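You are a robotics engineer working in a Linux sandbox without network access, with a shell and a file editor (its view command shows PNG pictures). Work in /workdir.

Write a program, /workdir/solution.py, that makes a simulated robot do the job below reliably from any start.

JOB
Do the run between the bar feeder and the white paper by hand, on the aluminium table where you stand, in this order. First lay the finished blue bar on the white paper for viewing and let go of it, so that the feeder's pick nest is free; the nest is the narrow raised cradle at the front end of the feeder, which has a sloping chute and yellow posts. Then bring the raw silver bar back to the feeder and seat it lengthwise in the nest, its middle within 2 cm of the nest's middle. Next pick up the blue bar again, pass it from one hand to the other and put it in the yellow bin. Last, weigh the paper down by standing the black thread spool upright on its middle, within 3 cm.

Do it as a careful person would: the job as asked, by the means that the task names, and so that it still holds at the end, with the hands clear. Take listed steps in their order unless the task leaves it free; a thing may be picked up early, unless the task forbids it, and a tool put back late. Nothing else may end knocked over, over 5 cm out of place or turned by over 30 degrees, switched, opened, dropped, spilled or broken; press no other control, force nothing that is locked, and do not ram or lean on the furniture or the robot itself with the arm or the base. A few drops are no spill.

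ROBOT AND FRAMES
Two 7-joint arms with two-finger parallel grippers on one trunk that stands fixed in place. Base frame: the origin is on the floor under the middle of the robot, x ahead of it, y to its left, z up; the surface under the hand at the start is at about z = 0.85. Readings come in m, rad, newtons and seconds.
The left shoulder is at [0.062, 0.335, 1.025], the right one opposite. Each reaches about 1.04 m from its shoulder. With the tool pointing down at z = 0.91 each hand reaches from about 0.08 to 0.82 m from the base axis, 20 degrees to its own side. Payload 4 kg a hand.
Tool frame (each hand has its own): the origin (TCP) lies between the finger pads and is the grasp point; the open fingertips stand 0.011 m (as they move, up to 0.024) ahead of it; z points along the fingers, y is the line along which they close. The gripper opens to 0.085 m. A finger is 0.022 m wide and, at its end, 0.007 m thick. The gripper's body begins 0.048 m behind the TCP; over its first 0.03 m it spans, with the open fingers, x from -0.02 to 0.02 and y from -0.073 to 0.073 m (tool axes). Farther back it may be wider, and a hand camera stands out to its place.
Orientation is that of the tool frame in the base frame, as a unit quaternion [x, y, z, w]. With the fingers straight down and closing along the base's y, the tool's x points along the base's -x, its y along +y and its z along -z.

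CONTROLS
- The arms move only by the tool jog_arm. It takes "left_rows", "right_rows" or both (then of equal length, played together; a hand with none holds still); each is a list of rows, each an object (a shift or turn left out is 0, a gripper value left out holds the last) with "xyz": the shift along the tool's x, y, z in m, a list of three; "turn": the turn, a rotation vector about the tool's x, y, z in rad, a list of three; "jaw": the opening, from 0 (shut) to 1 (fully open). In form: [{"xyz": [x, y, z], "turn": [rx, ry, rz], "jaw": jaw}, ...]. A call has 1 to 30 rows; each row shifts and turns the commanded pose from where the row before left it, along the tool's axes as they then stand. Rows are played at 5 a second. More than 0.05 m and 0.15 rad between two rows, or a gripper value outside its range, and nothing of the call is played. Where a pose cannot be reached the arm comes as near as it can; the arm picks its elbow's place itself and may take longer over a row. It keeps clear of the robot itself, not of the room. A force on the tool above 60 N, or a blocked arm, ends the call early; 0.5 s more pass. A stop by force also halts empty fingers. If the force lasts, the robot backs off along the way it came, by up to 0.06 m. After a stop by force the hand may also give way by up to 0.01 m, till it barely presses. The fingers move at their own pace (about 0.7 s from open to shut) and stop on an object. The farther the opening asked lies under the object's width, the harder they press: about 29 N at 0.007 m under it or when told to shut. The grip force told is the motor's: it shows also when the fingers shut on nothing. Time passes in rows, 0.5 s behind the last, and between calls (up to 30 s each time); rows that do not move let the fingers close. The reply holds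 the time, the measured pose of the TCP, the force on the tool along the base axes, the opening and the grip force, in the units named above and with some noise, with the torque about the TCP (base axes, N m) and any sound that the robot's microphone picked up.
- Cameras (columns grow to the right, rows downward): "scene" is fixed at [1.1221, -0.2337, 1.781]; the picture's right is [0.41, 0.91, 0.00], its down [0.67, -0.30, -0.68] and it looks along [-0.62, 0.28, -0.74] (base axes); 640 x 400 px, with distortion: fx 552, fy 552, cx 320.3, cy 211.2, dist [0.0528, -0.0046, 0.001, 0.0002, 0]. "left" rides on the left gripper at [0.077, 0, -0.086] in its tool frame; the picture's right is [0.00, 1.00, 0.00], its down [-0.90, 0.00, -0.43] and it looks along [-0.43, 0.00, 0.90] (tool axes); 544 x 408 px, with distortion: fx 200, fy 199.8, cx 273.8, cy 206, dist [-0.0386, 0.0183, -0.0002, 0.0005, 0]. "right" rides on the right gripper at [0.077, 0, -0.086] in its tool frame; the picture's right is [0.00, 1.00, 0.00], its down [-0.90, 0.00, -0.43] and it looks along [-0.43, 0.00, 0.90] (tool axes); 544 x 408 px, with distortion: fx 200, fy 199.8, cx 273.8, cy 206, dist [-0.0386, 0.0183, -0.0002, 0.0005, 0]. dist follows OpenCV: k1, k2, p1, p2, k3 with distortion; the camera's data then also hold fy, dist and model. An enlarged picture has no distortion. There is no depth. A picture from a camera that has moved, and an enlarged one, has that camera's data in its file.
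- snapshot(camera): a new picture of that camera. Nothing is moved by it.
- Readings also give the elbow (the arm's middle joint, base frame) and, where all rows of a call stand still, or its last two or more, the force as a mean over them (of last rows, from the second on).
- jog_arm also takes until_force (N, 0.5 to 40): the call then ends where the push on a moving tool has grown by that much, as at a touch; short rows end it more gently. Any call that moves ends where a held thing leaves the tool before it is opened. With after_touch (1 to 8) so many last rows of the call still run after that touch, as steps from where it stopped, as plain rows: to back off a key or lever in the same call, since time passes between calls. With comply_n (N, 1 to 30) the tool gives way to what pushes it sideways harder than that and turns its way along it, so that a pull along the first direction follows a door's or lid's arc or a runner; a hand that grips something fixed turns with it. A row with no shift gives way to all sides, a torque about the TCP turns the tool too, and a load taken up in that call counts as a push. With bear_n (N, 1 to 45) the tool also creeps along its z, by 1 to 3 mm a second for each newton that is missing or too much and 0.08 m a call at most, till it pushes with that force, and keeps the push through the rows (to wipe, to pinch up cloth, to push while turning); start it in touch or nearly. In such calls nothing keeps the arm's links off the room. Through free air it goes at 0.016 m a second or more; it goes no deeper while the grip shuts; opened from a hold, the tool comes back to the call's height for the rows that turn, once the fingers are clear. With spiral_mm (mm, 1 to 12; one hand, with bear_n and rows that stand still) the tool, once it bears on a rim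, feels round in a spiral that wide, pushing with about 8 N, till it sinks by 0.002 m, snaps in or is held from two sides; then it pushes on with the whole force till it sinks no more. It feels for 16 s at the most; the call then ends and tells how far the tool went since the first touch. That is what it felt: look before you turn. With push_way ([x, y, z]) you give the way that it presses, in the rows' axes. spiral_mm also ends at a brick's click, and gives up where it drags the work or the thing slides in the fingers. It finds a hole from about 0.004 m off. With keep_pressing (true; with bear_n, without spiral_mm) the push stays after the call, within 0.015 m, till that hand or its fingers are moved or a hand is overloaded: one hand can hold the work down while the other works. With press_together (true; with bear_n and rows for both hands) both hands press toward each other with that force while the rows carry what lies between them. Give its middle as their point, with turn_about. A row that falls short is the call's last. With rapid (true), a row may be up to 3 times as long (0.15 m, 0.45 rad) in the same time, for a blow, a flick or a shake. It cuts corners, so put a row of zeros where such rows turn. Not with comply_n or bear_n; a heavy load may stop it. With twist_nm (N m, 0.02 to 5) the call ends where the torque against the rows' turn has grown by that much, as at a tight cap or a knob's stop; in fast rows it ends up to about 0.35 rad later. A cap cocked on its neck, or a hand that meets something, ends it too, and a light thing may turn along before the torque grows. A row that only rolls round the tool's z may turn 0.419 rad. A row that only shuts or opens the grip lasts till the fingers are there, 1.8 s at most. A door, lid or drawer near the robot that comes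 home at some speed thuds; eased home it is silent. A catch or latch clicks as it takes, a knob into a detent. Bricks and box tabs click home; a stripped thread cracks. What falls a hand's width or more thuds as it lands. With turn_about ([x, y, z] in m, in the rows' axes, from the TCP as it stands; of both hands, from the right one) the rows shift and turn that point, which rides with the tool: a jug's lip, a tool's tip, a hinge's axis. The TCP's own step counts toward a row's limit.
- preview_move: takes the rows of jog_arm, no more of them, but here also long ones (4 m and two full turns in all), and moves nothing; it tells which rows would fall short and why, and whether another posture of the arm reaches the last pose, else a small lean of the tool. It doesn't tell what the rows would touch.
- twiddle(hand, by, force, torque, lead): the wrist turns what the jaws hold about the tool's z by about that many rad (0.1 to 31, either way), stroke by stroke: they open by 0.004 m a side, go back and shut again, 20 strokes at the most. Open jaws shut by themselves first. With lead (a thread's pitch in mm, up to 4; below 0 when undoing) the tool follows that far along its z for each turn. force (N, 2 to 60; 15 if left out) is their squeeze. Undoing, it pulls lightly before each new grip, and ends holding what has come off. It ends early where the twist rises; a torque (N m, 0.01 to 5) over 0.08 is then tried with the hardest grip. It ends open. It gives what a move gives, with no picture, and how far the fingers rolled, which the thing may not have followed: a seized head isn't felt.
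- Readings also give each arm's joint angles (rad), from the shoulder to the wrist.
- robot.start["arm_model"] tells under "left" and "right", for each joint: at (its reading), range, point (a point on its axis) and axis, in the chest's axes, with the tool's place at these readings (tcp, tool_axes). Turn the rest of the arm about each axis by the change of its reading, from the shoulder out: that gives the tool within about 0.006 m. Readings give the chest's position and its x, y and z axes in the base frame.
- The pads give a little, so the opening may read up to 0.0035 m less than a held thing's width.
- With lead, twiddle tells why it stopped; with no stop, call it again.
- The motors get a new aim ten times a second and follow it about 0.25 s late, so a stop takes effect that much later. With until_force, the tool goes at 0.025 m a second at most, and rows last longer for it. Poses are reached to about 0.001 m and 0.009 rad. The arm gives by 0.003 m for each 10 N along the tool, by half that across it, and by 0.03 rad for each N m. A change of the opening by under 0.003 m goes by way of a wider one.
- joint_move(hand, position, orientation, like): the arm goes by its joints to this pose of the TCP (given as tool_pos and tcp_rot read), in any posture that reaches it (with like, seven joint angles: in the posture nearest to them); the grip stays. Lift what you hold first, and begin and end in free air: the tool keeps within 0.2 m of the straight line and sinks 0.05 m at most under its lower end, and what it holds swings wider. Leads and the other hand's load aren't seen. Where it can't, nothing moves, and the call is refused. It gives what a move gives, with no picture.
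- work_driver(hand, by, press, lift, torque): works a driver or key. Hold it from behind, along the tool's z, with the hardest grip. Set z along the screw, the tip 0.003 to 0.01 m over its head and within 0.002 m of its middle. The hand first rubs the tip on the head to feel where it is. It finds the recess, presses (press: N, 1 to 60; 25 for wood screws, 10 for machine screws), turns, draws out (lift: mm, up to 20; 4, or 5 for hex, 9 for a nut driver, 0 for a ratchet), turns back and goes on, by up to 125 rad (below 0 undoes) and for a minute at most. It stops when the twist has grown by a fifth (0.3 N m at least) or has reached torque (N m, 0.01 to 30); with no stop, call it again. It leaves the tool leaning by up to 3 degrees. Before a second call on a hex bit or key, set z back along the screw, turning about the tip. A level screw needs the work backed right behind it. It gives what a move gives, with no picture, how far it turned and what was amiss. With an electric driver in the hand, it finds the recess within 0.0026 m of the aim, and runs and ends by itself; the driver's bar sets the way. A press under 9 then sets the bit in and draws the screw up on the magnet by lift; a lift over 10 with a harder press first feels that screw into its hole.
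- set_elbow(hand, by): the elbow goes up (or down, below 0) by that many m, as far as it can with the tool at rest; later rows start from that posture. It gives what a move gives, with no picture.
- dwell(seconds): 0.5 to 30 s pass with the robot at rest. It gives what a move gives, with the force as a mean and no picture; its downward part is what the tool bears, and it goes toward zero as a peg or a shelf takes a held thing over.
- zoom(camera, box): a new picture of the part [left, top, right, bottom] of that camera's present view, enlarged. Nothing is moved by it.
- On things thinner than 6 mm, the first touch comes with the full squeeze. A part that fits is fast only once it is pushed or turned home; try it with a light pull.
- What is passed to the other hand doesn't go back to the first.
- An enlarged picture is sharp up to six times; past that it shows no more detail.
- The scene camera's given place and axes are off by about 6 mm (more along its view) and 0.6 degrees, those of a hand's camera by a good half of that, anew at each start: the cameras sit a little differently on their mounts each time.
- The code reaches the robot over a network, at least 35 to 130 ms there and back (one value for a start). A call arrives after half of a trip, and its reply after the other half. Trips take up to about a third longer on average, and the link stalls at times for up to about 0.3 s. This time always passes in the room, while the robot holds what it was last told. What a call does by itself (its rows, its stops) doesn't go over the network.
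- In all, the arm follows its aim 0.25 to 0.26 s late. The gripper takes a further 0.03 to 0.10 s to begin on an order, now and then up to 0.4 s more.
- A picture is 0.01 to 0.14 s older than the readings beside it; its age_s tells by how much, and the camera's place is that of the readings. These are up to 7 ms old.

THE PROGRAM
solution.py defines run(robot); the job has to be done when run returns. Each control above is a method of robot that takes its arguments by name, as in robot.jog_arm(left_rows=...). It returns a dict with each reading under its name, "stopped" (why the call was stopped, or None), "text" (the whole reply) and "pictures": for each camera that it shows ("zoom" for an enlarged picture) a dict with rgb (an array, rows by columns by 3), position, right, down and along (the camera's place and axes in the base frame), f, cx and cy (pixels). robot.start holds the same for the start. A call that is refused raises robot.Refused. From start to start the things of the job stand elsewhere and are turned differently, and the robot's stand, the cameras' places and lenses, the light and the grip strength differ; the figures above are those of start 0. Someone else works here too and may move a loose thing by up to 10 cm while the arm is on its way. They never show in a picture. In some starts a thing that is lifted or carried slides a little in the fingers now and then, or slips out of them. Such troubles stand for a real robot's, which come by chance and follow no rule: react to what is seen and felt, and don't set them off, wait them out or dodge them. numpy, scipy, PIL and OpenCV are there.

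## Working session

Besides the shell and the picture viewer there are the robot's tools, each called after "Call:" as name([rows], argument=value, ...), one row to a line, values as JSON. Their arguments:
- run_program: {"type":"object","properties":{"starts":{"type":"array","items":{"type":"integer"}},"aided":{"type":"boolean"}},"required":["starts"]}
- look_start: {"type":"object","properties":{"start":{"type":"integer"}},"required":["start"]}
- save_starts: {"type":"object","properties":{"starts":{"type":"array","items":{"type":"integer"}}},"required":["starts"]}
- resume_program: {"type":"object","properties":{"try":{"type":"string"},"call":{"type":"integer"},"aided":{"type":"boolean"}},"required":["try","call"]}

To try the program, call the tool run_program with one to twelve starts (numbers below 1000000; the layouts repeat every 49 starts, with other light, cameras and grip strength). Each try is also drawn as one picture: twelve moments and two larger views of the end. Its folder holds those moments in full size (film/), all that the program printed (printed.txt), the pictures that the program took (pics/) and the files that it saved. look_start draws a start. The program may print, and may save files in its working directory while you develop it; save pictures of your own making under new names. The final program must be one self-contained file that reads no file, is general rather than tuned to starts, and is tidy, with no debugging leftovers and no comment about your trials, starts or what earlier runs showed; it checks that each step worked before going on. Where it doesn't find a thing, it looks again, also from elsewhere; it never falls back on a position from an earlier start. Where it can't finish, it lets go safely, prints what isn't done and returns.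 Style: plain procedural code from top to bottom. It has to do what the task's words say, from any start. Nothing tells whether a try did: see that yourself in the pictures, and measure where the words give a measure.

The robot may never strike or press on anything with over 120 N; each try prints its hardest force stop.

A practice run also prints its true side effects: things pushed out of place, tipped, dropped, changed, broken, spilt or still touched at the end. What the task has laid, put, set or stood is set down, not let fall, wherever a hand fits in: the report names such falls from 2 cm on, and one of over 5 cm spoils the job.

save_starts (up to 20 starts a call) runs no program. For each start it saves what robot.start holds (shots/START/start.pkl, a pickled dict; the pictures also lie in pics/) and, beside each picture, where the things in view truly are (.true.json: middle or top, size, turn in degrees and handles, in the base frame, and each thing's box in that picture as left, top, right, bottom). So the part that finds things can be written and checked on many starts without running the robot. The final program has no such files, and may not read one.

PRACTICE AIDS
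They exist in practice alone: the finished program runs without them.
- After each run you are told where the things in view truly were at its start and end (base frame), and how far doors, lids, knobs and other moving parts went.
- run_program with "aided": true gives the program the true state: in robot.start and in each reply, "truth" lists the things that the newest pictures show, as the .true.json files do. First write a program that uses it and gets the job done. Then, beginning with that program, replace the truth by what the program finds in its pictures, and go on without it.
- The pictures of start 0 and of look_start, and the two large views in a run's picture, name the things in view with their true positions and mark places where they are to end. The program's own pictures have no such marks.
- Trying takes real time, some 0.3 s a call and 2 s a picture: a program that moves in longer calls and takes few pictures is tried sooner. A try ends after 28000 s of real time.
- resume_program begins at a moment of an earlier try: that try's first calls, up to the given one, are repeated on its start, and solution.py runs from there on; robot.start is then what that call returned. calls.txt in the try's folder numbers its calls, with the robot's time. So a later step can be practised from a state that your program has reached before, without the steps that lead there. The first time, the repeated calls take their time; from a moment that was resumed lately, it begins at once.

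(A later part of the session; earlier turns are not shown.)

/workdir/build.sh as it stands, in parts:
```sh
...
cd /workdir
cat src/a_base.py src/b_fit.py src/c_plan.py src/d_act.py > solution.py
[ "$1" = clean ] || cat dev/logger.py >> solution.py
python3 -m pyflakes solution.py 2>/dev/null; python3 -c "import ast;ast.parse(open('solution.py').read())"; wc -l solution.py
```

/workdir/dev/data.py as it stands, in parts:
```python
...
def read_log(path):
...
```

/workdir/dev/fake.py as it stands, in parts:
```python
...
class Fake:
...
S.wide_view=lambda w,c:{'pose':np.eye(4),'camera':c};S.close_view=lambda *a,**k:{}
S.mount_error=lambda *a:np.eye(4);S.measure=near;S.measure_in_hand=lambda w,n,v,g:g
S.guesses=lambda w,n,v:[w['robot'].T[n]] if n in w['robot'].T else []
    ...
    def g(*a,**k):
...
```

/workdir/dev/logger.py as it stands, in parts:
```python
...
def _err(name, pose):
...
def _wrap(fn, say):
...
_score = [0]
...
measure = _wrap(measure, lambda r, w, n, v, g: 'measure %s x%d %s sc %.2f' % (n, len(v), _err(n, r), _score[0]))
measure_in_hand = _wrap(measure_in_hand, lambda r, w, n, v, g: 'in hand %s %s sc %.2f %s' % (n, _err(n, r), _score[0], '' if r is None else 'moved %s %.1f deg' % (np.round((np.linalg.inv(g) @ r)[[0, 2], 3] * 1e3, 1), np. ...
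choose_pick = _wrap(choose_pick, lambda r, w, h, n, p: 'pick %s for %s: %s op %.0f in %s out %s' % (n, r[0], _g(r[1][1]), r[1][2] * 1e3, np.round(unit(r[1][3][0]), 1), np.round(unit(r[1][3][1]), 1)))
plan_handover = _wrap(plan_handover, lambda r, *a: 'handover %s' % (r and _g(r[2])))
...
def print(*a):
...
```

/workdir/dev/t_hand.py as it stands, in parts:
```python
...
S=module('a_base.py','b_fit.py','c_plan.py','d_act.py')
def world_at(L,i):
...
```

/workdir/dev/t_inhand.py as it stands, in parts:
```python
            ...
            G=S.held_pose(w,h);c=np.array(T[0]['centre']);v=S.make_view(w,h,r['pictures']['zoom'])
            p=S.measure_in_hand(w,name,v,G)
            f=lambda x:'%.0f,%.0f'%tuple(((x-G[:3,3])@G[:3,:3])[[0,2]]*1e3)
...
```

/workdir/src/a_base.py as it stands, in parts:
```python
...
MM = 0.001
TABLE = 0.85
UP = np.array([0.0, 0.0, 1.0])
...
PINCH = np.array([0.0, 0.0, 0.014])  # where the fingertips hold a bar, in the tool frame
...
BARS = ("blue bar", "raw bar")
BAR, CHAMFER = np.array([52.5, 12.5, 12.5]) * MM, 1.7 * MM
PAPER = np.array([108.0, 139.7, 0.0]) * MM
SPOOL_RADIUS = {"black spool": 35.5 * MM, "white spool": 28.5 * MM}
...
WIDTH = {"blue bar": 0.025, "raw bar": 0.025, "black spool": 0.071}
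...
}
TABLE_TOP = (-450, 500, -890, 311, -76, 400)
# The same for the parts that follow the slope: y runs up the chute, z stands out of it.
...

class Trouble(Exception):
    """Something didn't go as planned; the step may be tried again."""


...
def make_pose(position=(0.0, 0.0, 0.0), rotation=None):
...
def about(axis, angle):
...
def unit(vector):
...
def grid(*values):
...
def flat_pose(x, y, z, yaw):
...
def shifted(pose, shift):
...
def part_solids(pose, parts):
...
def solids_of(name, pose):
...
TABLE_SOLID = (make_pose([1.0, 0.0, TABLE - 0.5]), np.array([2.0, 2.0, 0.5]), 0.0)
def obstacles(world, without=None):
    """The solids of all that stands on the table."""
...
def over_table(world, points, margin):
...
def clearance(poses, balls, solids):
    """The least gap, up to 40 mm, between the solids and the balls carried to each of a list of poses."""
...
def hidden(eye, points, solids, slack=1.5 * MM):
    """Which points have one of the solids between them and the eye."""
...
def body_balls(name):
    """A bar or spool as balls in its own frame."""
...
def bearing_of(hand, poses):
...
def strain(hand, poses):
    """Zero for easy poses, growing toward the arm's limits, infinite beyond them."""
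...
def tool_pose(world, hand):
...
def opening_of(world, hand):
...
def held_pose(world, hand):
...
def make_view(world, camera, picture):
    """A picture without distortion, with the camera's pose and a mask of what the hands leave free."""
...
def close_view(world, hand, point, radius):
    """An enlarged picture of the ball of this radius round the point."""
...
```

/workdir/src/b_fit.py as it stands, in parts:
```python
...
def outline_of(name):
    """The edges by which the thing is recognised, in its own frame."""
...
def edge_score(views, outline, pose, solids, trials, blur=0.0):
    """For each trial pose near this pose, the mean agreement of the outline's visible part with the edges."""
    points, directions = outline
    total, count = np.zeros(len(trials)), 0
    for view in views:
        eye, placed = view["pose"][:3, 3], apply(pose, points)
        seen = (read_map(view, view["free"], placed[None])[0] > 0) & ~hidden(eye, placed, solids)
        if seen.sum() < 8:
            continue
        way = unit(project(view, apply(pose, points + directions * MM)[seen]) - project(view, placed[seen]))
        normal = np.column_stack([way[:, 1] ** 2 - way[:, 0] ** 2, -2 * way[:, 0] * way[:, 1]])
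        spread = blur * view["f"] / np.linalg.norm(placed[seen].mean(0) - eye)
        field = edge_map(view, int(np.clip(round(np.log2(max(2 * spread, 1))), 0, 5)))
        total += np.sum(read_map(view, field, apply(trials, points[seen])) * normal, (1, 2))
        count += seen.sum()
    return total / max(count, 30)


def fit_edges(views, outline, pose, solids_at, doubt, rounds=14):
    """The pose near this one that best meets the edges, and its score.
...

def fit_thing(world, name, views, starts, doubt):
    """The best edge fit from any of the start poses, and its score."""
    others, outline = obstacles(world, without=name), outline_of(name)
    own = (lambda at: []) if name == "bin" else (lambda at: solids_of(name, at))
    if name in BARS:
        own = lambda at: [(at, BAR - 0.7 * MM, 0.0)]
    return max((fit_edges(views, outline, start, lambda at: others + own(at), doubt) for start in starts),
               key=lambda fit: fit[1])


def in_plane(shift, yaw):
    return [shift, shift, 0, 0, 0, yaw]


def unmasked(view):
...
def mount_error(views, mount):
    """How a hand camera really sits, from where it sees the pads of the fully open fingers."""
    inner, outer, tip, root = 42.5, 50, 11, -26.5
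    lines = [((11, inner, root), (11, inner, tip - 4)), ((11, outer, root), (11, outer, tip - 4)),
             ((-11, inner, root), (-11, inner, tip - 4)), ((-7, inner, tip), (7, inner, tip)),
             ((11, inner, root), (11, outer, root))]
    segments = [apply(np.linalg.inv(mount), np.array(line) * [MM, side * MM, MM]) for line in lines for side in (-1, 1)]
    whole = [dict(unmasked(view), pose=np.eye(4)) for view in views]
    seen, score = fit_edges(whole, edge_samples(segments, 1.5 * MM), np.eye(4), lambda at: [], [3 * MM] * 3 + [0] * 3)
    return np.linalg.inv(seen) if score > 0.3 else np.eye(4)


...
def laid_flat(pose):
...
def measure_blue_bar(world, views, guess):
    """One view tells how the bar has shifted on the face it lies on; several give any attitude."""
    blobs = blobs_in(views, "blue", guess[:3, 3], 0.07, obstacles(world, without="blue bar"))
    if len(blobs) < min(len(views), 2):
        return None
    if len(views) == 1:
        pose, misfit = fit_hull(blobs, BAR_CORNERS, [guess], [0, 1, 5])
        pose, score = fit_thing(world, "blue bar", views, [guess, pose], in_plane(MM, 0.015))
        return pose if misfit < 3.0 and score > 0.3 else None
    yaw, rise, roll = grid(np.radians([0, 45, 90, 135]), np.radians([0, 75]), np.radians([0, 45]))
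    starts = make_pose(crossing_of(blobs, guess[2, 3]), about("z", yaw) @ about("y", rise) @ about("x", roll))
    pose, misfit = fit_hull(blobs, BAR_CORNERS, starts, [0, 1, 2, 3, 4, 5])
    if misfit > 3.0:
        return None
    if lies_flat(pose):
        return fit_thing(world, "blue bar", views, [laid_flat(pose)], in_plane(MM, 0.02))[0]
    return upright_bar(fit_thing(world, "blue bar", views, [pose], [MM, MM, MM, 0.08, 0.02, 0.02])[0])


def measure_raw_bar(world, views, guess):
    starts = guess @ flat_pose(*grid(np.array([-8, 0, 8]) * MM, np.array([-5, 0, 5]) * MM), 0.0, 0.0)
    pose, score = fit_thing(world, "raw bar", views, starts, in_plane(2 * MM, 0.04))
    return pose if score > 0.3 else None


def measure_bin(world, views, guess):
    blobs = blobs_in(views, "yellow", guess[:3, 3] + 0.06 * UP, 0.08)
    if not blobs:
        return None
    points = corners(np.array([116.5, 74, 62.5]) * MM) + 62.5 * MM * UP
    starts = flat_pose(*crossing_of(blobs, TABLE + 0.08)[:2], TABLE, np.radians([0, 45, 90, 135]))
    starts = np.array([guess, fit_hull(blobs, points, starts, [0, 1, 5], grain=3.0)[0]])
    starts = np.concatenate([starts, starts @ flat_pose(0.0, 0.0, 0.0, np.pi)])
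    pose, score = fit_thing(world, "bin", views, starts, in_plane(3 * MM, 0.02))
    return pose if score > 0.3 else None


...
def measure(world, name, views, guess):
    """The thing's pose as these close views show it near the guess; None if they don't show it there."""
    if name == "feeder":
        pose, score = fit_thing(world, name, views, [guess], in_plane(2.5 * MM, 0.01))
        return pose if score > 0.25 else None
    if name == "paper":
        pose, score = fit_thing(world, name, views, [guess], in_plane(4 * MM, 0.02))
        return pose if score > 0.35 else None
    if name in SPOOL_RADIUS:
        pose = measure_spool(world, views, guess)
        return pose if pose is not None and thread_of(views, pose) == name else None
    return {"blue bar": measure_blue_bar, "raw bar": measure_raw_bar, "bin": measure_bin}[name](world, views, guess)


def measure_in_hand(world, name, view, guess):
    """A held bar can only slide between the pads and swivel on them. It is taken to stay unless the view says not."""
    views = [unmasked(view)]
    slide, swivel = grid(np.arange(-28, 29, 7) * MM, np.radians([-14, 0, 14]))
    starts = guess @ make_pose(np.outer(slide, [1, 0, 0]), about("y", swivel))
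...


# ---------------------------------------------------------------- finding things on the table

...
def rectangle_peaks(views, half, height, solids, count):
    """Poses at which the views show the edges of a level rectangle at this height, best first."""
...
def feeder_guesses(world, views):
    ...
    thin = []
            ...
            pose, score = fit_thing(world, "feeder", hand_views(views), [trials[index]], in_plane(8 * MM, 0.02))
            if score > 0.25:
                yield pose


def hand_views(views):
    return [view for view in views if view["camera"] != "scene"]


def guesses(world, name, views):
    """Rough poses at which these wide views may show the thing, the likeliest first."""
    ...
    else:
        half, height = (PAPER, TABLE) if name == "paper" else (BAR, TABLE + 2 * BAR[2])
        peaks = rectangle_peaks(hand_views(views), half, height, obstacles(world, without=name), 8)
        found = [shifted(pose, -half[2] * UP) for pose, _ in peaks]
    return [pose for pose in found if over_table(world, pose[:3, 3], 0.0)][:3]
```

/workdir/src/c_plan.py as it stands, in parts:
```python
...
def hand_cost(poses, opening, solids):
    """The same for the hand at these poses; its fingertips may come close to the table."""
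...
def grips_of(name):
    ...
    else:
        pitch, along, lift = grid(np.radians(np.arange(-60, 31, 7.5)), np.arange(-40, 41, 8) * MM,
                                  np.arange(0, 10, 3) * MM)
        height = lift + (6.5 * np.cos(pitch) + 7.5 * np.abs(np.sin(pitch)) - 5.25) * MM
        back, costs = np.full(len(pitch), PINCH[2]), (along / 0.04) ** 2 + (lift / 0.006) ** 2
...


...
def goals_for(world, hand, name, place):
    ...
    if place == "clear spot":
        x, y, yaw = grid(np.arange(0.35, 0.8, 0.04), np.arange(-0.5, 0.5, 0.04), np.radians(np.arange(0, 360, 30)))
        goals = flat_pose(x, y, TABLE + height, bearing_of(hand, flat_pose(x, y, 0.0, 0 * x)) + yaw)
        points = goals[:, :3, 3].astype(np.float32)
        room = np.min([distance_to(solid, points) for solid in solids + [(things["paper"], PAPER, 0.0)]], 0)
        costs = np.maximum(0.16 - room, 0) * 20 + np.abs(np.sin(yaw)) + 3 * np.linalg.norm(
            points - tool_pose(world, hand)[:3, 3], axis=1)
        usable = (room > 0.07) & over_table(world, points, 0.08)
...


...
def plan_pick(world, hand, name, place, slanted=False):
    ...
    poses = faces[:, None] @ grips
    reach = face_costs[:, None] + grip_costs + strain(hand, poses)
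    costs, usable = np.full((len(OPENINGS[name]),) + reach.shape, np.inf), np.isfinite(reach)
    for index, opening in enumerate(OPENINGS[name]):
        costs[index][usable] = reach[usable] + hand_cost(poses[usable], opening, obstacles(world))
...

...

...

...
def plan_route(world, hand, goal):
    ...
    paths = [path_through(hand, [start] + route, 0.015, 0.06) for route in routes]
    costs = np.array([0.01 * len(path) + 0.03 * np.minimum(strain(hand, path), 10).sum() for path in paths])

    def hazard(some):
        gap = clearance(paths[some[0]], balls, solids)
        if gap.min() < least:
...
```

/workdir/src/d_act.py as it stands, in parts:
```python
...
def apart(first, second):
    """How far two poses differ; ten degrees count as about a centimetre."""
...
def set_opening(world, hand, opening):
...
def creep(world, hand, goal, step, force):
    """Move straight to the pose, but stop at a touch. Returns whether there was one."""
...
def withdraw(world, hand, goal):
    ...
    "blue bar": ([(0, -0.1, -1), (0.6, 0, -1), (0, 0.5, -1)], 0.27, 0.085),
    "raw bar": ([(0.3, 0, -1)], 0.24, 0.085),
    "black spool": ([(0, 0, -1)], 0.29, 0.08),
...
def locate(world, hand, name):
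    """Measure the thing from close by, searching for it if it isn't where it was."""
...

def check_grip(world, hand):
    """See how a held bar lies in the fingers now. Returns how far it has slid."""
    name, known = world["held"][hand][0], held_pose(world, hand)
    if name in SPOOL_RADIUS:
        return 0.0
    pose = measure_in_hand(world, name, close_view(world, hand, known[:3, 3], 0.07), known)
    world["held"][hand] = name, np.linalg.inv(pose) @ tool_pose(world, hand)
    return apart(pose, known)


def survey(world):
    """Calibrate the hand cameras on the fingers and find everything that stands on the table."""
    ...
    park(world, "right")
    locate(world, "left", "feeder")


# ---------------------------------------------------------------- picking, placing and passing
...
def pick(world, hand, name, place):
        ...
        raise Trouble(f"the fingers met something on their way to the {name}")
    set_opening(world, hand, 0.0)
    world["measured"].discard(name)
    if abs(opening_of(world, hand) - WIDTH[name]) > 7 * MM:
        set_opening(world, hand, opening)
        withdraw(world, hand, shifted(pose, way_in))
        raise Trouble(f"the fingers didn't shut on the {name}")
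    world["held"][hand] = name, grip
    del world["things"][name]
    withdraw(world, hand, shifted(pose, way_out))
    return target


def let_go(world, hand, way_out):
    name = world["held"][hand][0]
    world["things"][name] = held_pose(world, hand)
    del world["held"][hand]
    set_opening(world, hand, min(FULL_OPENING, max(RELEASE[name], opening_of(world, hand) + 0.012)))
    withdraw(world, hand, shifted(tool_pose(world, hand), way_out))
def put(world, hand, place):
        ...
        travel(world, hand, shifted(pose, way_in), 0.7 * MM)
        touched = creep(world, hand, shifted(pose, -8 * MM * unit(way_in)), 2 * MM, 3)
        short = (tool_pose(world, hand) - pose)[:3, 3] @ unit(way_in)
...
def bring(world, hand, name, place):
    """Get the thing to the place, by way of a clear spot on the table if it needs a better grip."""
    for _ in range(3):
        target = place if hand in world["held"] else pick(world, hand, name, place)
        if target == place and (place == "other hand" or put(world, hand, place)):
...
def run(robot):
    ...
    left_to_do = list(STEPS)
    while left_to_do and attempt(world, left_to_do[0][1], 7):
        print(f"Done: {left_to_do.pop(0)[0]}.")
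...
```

View /workdir/dev/v.png

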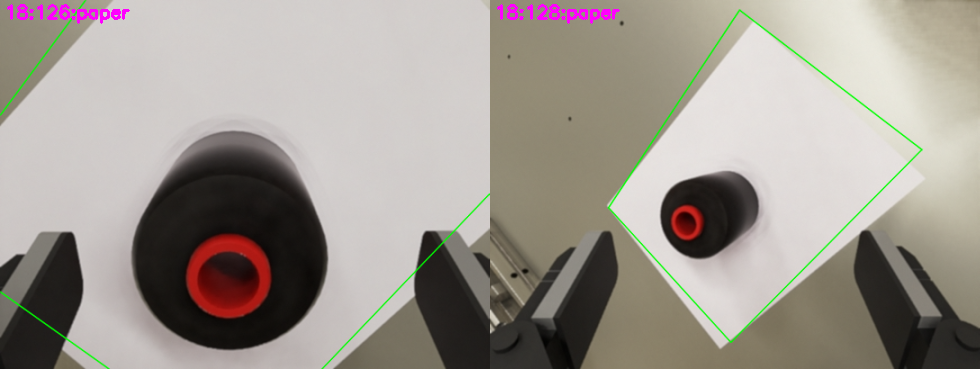

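```bash
cd /workdir; python3 - <<'EOF'
def sub(s,a,b,n=1):
    assert s.count(a)>=1,a
    return s.replace(a,b)
def cut(s,a,b,new):
    i=s.index(a);j=s.index(b,i);return s[:i]+new+s[j:]
p='src/a_base.py'; s=open(p).read()
s=sub(s,'''

class Trouble''','''PALM = (-19, 19, -40, 40, -100, -53)


class Trouble''')
s=sub(s,'''TABLE_TOP = (''','''FEEDER_HULL = (-80, 480, -55, 240, -76, 130)
TABLE_TOP = (''')
open(p,'w').write(s)

p='src/b_fit.py'; s=open(p).read()
s=sub(s,"return total / max(count, 30)","return total / (count + 30)")
s=sub(s,'''the mean agreement of the outline's visible part with the edges."""''','''how well the outline agrees with the edges, and how much of it shows."""''')
s=cut(s,"def fit_thing(","def in_plane(",'''def fit_thing(world, name, views, starts, doubt, screens=()):
    """The best edge fit from any of the start poses, and its score."""
    others, outline = obstacles(world, without=name) + list(screens), outline_of(name)

    def solids_at(pose):
        return others + ([(pose, BAR - 0.7 * MM, 0.0)] if name in BARS else solids_of(name, pose) * (name != "bin"))

    return max((fit_edges(views, outline, start, solids_at, doubt) for start in starts), key=lambda fit: fit[1])


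''')
s=sub(s,"return np.linalg.inv(seen) if score > 0.3 else","return np.linalg.inv(seen) if score > 0.27 else")
s=sub(s,"return pose if misfit < 3.0 and score > 0.3 else None","return pose if score > (0.2 if misfit < 3.0 else 0.38) else None")
s=cut(s,"def measure_raw_bar(","def measure_bin(",'''def has_room(world, name, pose):
    """Whether the thing fits here without cutting into any other."""
    return clearance(pose[None], body_balls(name), obstacles(world, without=name) + [TABLE_SOLID])[0] > -4 * MM


def measure_raw_bar(world, views, guess):
    starts = guess @ flat_pose(*grid(np.array([-8, 0, 8]) * MM, np.array([-5, 0, 5]) * MM), 0.0, 0.0)
    pose, score = fit_thing(world, "raw bar", views, starts, in_plane(2 * MM, 0.04))
    return pose if score > 0.3 and has_room(world, "raw bar", pose) else None


''')
s=sub(s,'''    return pose if score > 0.3 else None


def measure_spool''','''    return pose if score > 0.25 else None


def measure_spool''')
s=sub(s,"        return pose if score > 0.35 else None","        return pose if score > 0.27 else None")
s=sub(s,"        return pose if score > 0.25 else None","        return pose if score > 0.23 else None")
s=sub(s,"            if score > 0.25:","            if score > 0.24:")
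s=cut(s,"def measure_in_hand(","# ---------------------------------------------------------------- finding things",'''def measure_in_hand(world, hand, view):
    """A held bar can only slide between the pads and swivel on them. It is taken to stay unless the view says not."""
    name, known, tool = world["held"][hand][0], held_pose(world, hand), tool_pose(world, hand)
    views, palm, pinch = [unmasked(view)], part_solids(tool, [PALM]), tool @ make_pose(PINCH)
    swivel, sag = grid(np.radians([-24, -12, 0, 12, 24]), np.array([0, 6]) * MM)
    swivelled = pinch @ make_pose(np.outer(sag, UP), about("y", swivel)) @ np.linalg.inv(pinch) @ known
    slides = (np.linalg.inv(known) @ pinch)[0, 3] + np.arange(-56, 57, 7) * MM
    starts = [*swivelled, *(known @ make_pose(np.outer(slides, [1, 0, 0])))]
    stayed = fit_thing(world, name, views, [known], [MM, 0.6 * MM, 0.5 * MM, 0.005, 0.008, 0.01], palm)
    slid = fit_thing(world, name, views, starts, [2 * MM, 0.6 * MM, 1.5 * MM, 0.005, 0.04, 0.01], palm)
    pose, score = slid if slid[1] > stayed[1] + 0.025 else stayed
    return pose if score > 0.25 else known


''')
s=cut(s,'''    else:
        half, height = (PAPER, TABLE) if''','''    return [pose for pose in found if over_table''','''    elif name == "paper":
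        found = [pose for pose, _ in rectangle_peaks(hand_views(views), PAPER, TABLE, obstacles(world), 4)]
    else:
        found = raw_bar_guesses(world, hand_views(views))
''')
s=sub(s,'''def hand_views(views):''','''def raw_bar_guesses(world, views):
    """The feeder is full of bright edges, so places in the open count for more."""
    hull, fits = part_solids(world["things"]["feeder"], [FEEDER_HULL]), []
    for pose, _ in rectangle_peaks(views, BAR, TABLE + 2 * BAR[2], obstacles(world, without="raw bar"), 16):
        pose = laid_flat(pose)
        if over_table(world, pose[:3, 3], 0.0) and has_room(world, "raw bar", pose):
            pose, score = fit_thing(world, "raw bar", views, [pose], in_plane(2 * MM, 0.04))
            behind = np.mean([hidden(view["pose"][:3, 3], pose[None, :3, 3], hull) for view in views])
            fits.append((score * (1 - 0.4 * behind), pose))
    return [pose for _, pose in sorted(fits, key=lambda fit: -fit[0])]


def hand_views(views):''')
open(p,'w').write(s)

p='src/c_plan.py'; s=open(p).read()
s=sub(s,"np.arange(0, 10, 3) * MM)\n        height = lift + (6.5 * np.cos(pitch) + 7.5 * np.abs(np.sin(pitch)) - 5.25) * MM","np.arange(0, 9, 2) * MM)\n        height = lift + (10 * np.cos(pitch) + 11 * np.abs(np.sin(pitch)) - 8) * MM")
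s=sub(s,'''        x, y, yaw = grid(np.arange(0.35, 0.8, 0.04), np.arange(-0.5, 0.5, 0.04), np.radians(np.arange(0, 360, 30)))
        goals = flat_pose(x, y, TABLE + height, bearing_of(hand, flat_pose(x, y, 0.0, 0 * x)) + yaw)''','''        x, y, drop, yaw = grid(np.arange(0.35, 0.8, 0.04), np.arange(-0.5, 0.5, 0.04), (0, 5 * MM, 12 * MM),
                               np.radians(np.arange(0, 360, 30)))
        goals = flat_pose(x, y, TABLE + height + drop, bearing_of(hand, flat_pose(x, y, 0.0, 0 * x)) + yaw)''')
s=sub(s,'''        costs = np.maximum(0.16 - room, 0) * 20 + np.abs(np.sin(yaw)) + 3 * np.linalg.norm(
            points - tool_pose(world, hand)[:3, 3], axis=1)''','''        costs = 3 * np.linalg.norm(points - tool_pose(world, hand)[:3, 3], axis=1) + np.abs(np.sin(yaw))
        costs += 20 * np.maximum(0.16 - room, 0) + 600 * drop''')
s=sub(s,'''    reach = face_costs[:, None] + grip_costs + strain(hand, poses)
''','''    reach = face_costs[:, None] + grip_costs + strain(hand, poses)
    reach[np.isfinite(reach)] += hand_cost(poses[np.isfinite(reach)], WIDTH[name], obstacles(world, name)) / 2
''')
s=sub(s,'''    costs = np.array([0.01 * len(path) + 0.03 * np.minimum(strain(hand, path), 10).sum() for path in paths])
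''','''    costs = np.array([0.01 * len(path) + 0.03 * np.minimum(strain(hand, path), 10).sum() for path in paths])
    if hand in world["held"]:
        costs += [4 * path[:, 2, 3].max() for path in paths]
''')
open(p,'w').write(s)

p='src/d_act.py'; s=open(p).read()
s=sub(s,'"raw bar": ([(0.3, 0, -1)], 0.24, 0.085),','"raw bar": ([(0, 0.4, -1), (0.3, 0, -1)], 0.24, 0.085),')
s=cut(s,"def check_grip(","def survey(",'''def check_grip(world, hand):
    """See how a held bar lies in the fingers now. Returns how far it has slid."""
    name, known, tool = world["held"][hand][0], held_pose(world, hand), tool_pose(world, hand)
    if name in SPOOL_RADIUS:
        return 0.0
    pose = measure_in_hand(world, hand, close_view(world, hand, (tool @ [0.035, 0, 0.015, 1])[:3], 0.07))
    world["held"][hand] = name, np.linalg.inv(pose) @ tool
    return apart(pose, known)


''')
s=sub(s,'''    locate(world, "left", "feeder")
''','''    locate(world, "left", "feeder")
    locate(world, "left", "raw bar")
''')
s=cut(s,'''    set_opening(world, hand, 0.0)
    world["measured"].discard(name)''',"def let_go(",'''    set_opening(world, hand, 0.0)
    world["measured"].discard(name)
    widest = WIDTH[name] if name in SPOOL_RADIUS else 2 * np.abs(pose[:3, 1] @ planned[:3, 1:3]) @ BAR[1:]
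    if WIDTH[name] - 5 * MM < opening_of(world, hand) < widest + 3 * MM:
        world["held"][hand] = name, grip
        del world["things"][name]
        if not creep(world, hand, shifted(pose, way_out), 5 * MM, 12):
            check_grip(world, hand)
            return target
        world["things"][name] = held_pose(world, hand)
        del world["held"][hand]
    set_opening(world, hand, opening)
    withdraw(world, hand, shifted(pose, way_in))
    raise Trouble(f"the fingers didn't get the {name} free")


''')
s=cut(s,'''        touched = creep(world, hand, shifted(pose, -8''','''            let_go(world, hand, way_out)''','''        touched = (creep(world, hand, shifted(pose, 5 * MM * unit(way_in)), 3 * MM, 3)
                   or creep(world, hand, shifted(pose, -18 * MM * unit(way_in)), MM, 2.5))
        short = (tool_pose(world, hand) - pose)[:3, 3] @ unit(way_in)
        print("put", name, place, touched, round(short * 1000, 1), world["reply"][hand + "_force"])
        if touched and short < (0.007 if place == "nest" else 0.018):
''')
s=sub(s,'''    for _ in range(3):
        target = place if hand''','''    if place == "paper" and hand not in world["held"]:
        locate(world, hand, place)
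    for _ in range(3):
        target = place if hand''')
s=sub(s,"left_to_do[0][1], 7)","left_to_do[0][1], 10)")
open(p,'w').write(s)

p='dev/logger.py'; s=open(p).read()
s=cut(s,"measure_in_hand = _wrap(","choose_pick = _wrap(","""measure_in_hand = _wrap(measure_in_hand, lambda r, w, h, v: 'in hand %s %s sc %.2f moved %s %.0f deg' % (w['held'][h][0], _err(w['held'][h][0], r), _score[0], np.round((np.linalg.inv(held_pose(w, h)) @ r)[[0, 2], 3] * 1e3), np.degrees((np.linalg.inv(held_pose(w, h)) @ r)[0, 2])))
""")
open(p,'w').write(s)
EOF
sed -i 's/S.measure_in_hand(w,name,v,G)/S.measure_in_hand(w,h,v)/' dev/t_inhand.py; sed -i 's/S.measure_in_hand=lambda w,n,v,g:g/S.measure_in_hand=lambda w,h,v:S.held_pose(w,h)/' dev/fake.py
cat > dev/t_survey.py <<'EOF'
import sys; sys.path.insert(0,'/workdir/dev')
from t_hand import *
import time
np.set_printoptions(suppress=True,linewidth=200,precision=2)
for path in sys.argv[1:]:
    L=read_log(path);k=next(i for i,x in enumerate(L) if 'survey/locate' in x[3]);w=world_at(L,k);V=[];T={}
    for i in range(k):
        for x in L[i][2].get('truth',[]): T[x['name']]=x
        if L[i][0]=='snapshot':
            u=world_at(L,i);u['mount']=w['mount'];c=L[i][1]['camera'];V.append(S.make_view(u,c,L[i][2]['pictures'][c]))
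    t=time.time();ft=S.fit_thing;sc=[]
    def spy(*a,**k):
        r=ft(*a,**k);sc.append((round(r[1],2),round(np.linalg.norm(r[0][:2,3]-T['raw aluminium bar']['centre'][:2]),2)));return r
    S.fit_thing=spy;G=S.guesses(w,'raw bar',V);S.fit_thing=ft
    print(path[-7:],[round(float(np.linalg.norm(g[:2,3]-T['raw aluminium bar']['centre'][:2])),2) for g in G],[(float(a),float(b)) for a,b in sorted(sc)[::-1][:3]],'%.0fs'%(time.time()-t),flush=True)
EOF
(OMP_NUM_THREADS=1 python3 dev/t_inhand.py n runs/008_start{0,21,13,12,19,17,18} > /tmp/f1.txt 2>&1 & sleep 2; OMP_NUM_THREADS=1 python3 dev/t_survey.py runs/008_start* > /tmp/f2.txt 2>&1; wait); cat /tmp/f1.txt /tmp/f2.txt
```

```text
_start0 | 43 -0,-1>-2,-1 -1d
start21 | 43 -0,1>-1,1 -0d
start13 | 45 -2,0>-2,1 -1d
start12 | 42 -0,1>-0,0 -0d | 63 0,-0>-0,0 -0d | 77 1,-0>2,-0 0d | 82 0,0>0,-0 0d | 91 0,-1>0,-1 -0d
start19 | 43 -2,-1>-2,-1 2d | 45 1,0>0,1 -0d | 63 -58,-1>-57,-1 0d | 65 -36,-1>-36,-1 -4d | 67 -13,-0>-12,-0 -3d | 69 0,-0>0,0 -0d | 89 -1,-0>-1,-0 -1d | 105 1,1>0,1 -0d | 110 0,0>-0,-0 -0d | 121 -1,-1>-1,-1 -0d
start17 | 41 2,-3>2,-3 -6d | 43 0,0>-0,1 -0d | 79 1,-0>1,0 1d | 96 0,-0>-0,-1 -1d | 101 0,1>0,0 2d | 109 1,-1>0,-1 1d | 111 0,-2>2,-1 -2d | 113 1,-4>1,-3 -6d | 126 1,-6>2,-6 -5d | 128 -0,-1>0,-1 -2d | 131 1,-5>2,-4 -7d | 143 3,-7>3,-6 -11d | 145 -1,-1>0,-0 0d
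start18 | 43 7,-1>7,-2 -11d | 46 1,1>-0,-0 0d | 69 -1,-0>-1,1 -1d | 82 -1,-1>-2,-1 0d | 87 -0,0>-0,-0 1d | 98 0,1>-0,0 0d
_start0 [0.0, 0.24, 0.24] [(0.36, 0.0), (0.28, 0.24), (0.23, 0.24)] 17s
_start1 [0.0, 0.44, 0.39] [(0.39, 0.0), (0.17, 0.44), (0.14, 0.39)] 10s
start10 [0.0, 0.16, 0.66] [(0.4, 0.0), (0.27, 0.4), (0.25, 0.16)] 11s
start12 [0.0, 0.66, 0.64] [(0.35, 0.0), (0.34, 0.78), (0.26, 0.66)] 15s
start13 [0.01, 0.39, 0.66] [(0.39, 0.01), (0.19, 0.39), (0.17, 0.66)] 15s
start16 [0.0, 0.7, 0.44] [(0.45, 0.0), (0.25, 0.7), (0.23, 0.48)] 16s
start17 [0.0, 0.35, 0.14] [(0.39, 0.0), (0.26, 0.35), (0.22, 0.14)] 13s
start18 [0.0, 0.36, 0.22] [(0.41, 0.0), (0.16, 0.36), (0.15, 0.61)] 16s
start19 [0.01, 0.54, 0.6] [(0.36, 0.6), (0.33, 0.01), (0.24, 0.54)] 16s
start21 [0.0, 0.19, 0.24] [(0.41, 0.0), (0.27, 0.19), (0.23, 0.24)] 12s
start26 [0.0, 0.5, 0.45] [(0.35, 0.0), (0.28, 0.5), (0.2, 0.45)] 15s
_start3 [0.0, 0.48, 0.7] [(0.36, 0.0), (0.31, 0.48), (0.24, 0.7)] 12s
```

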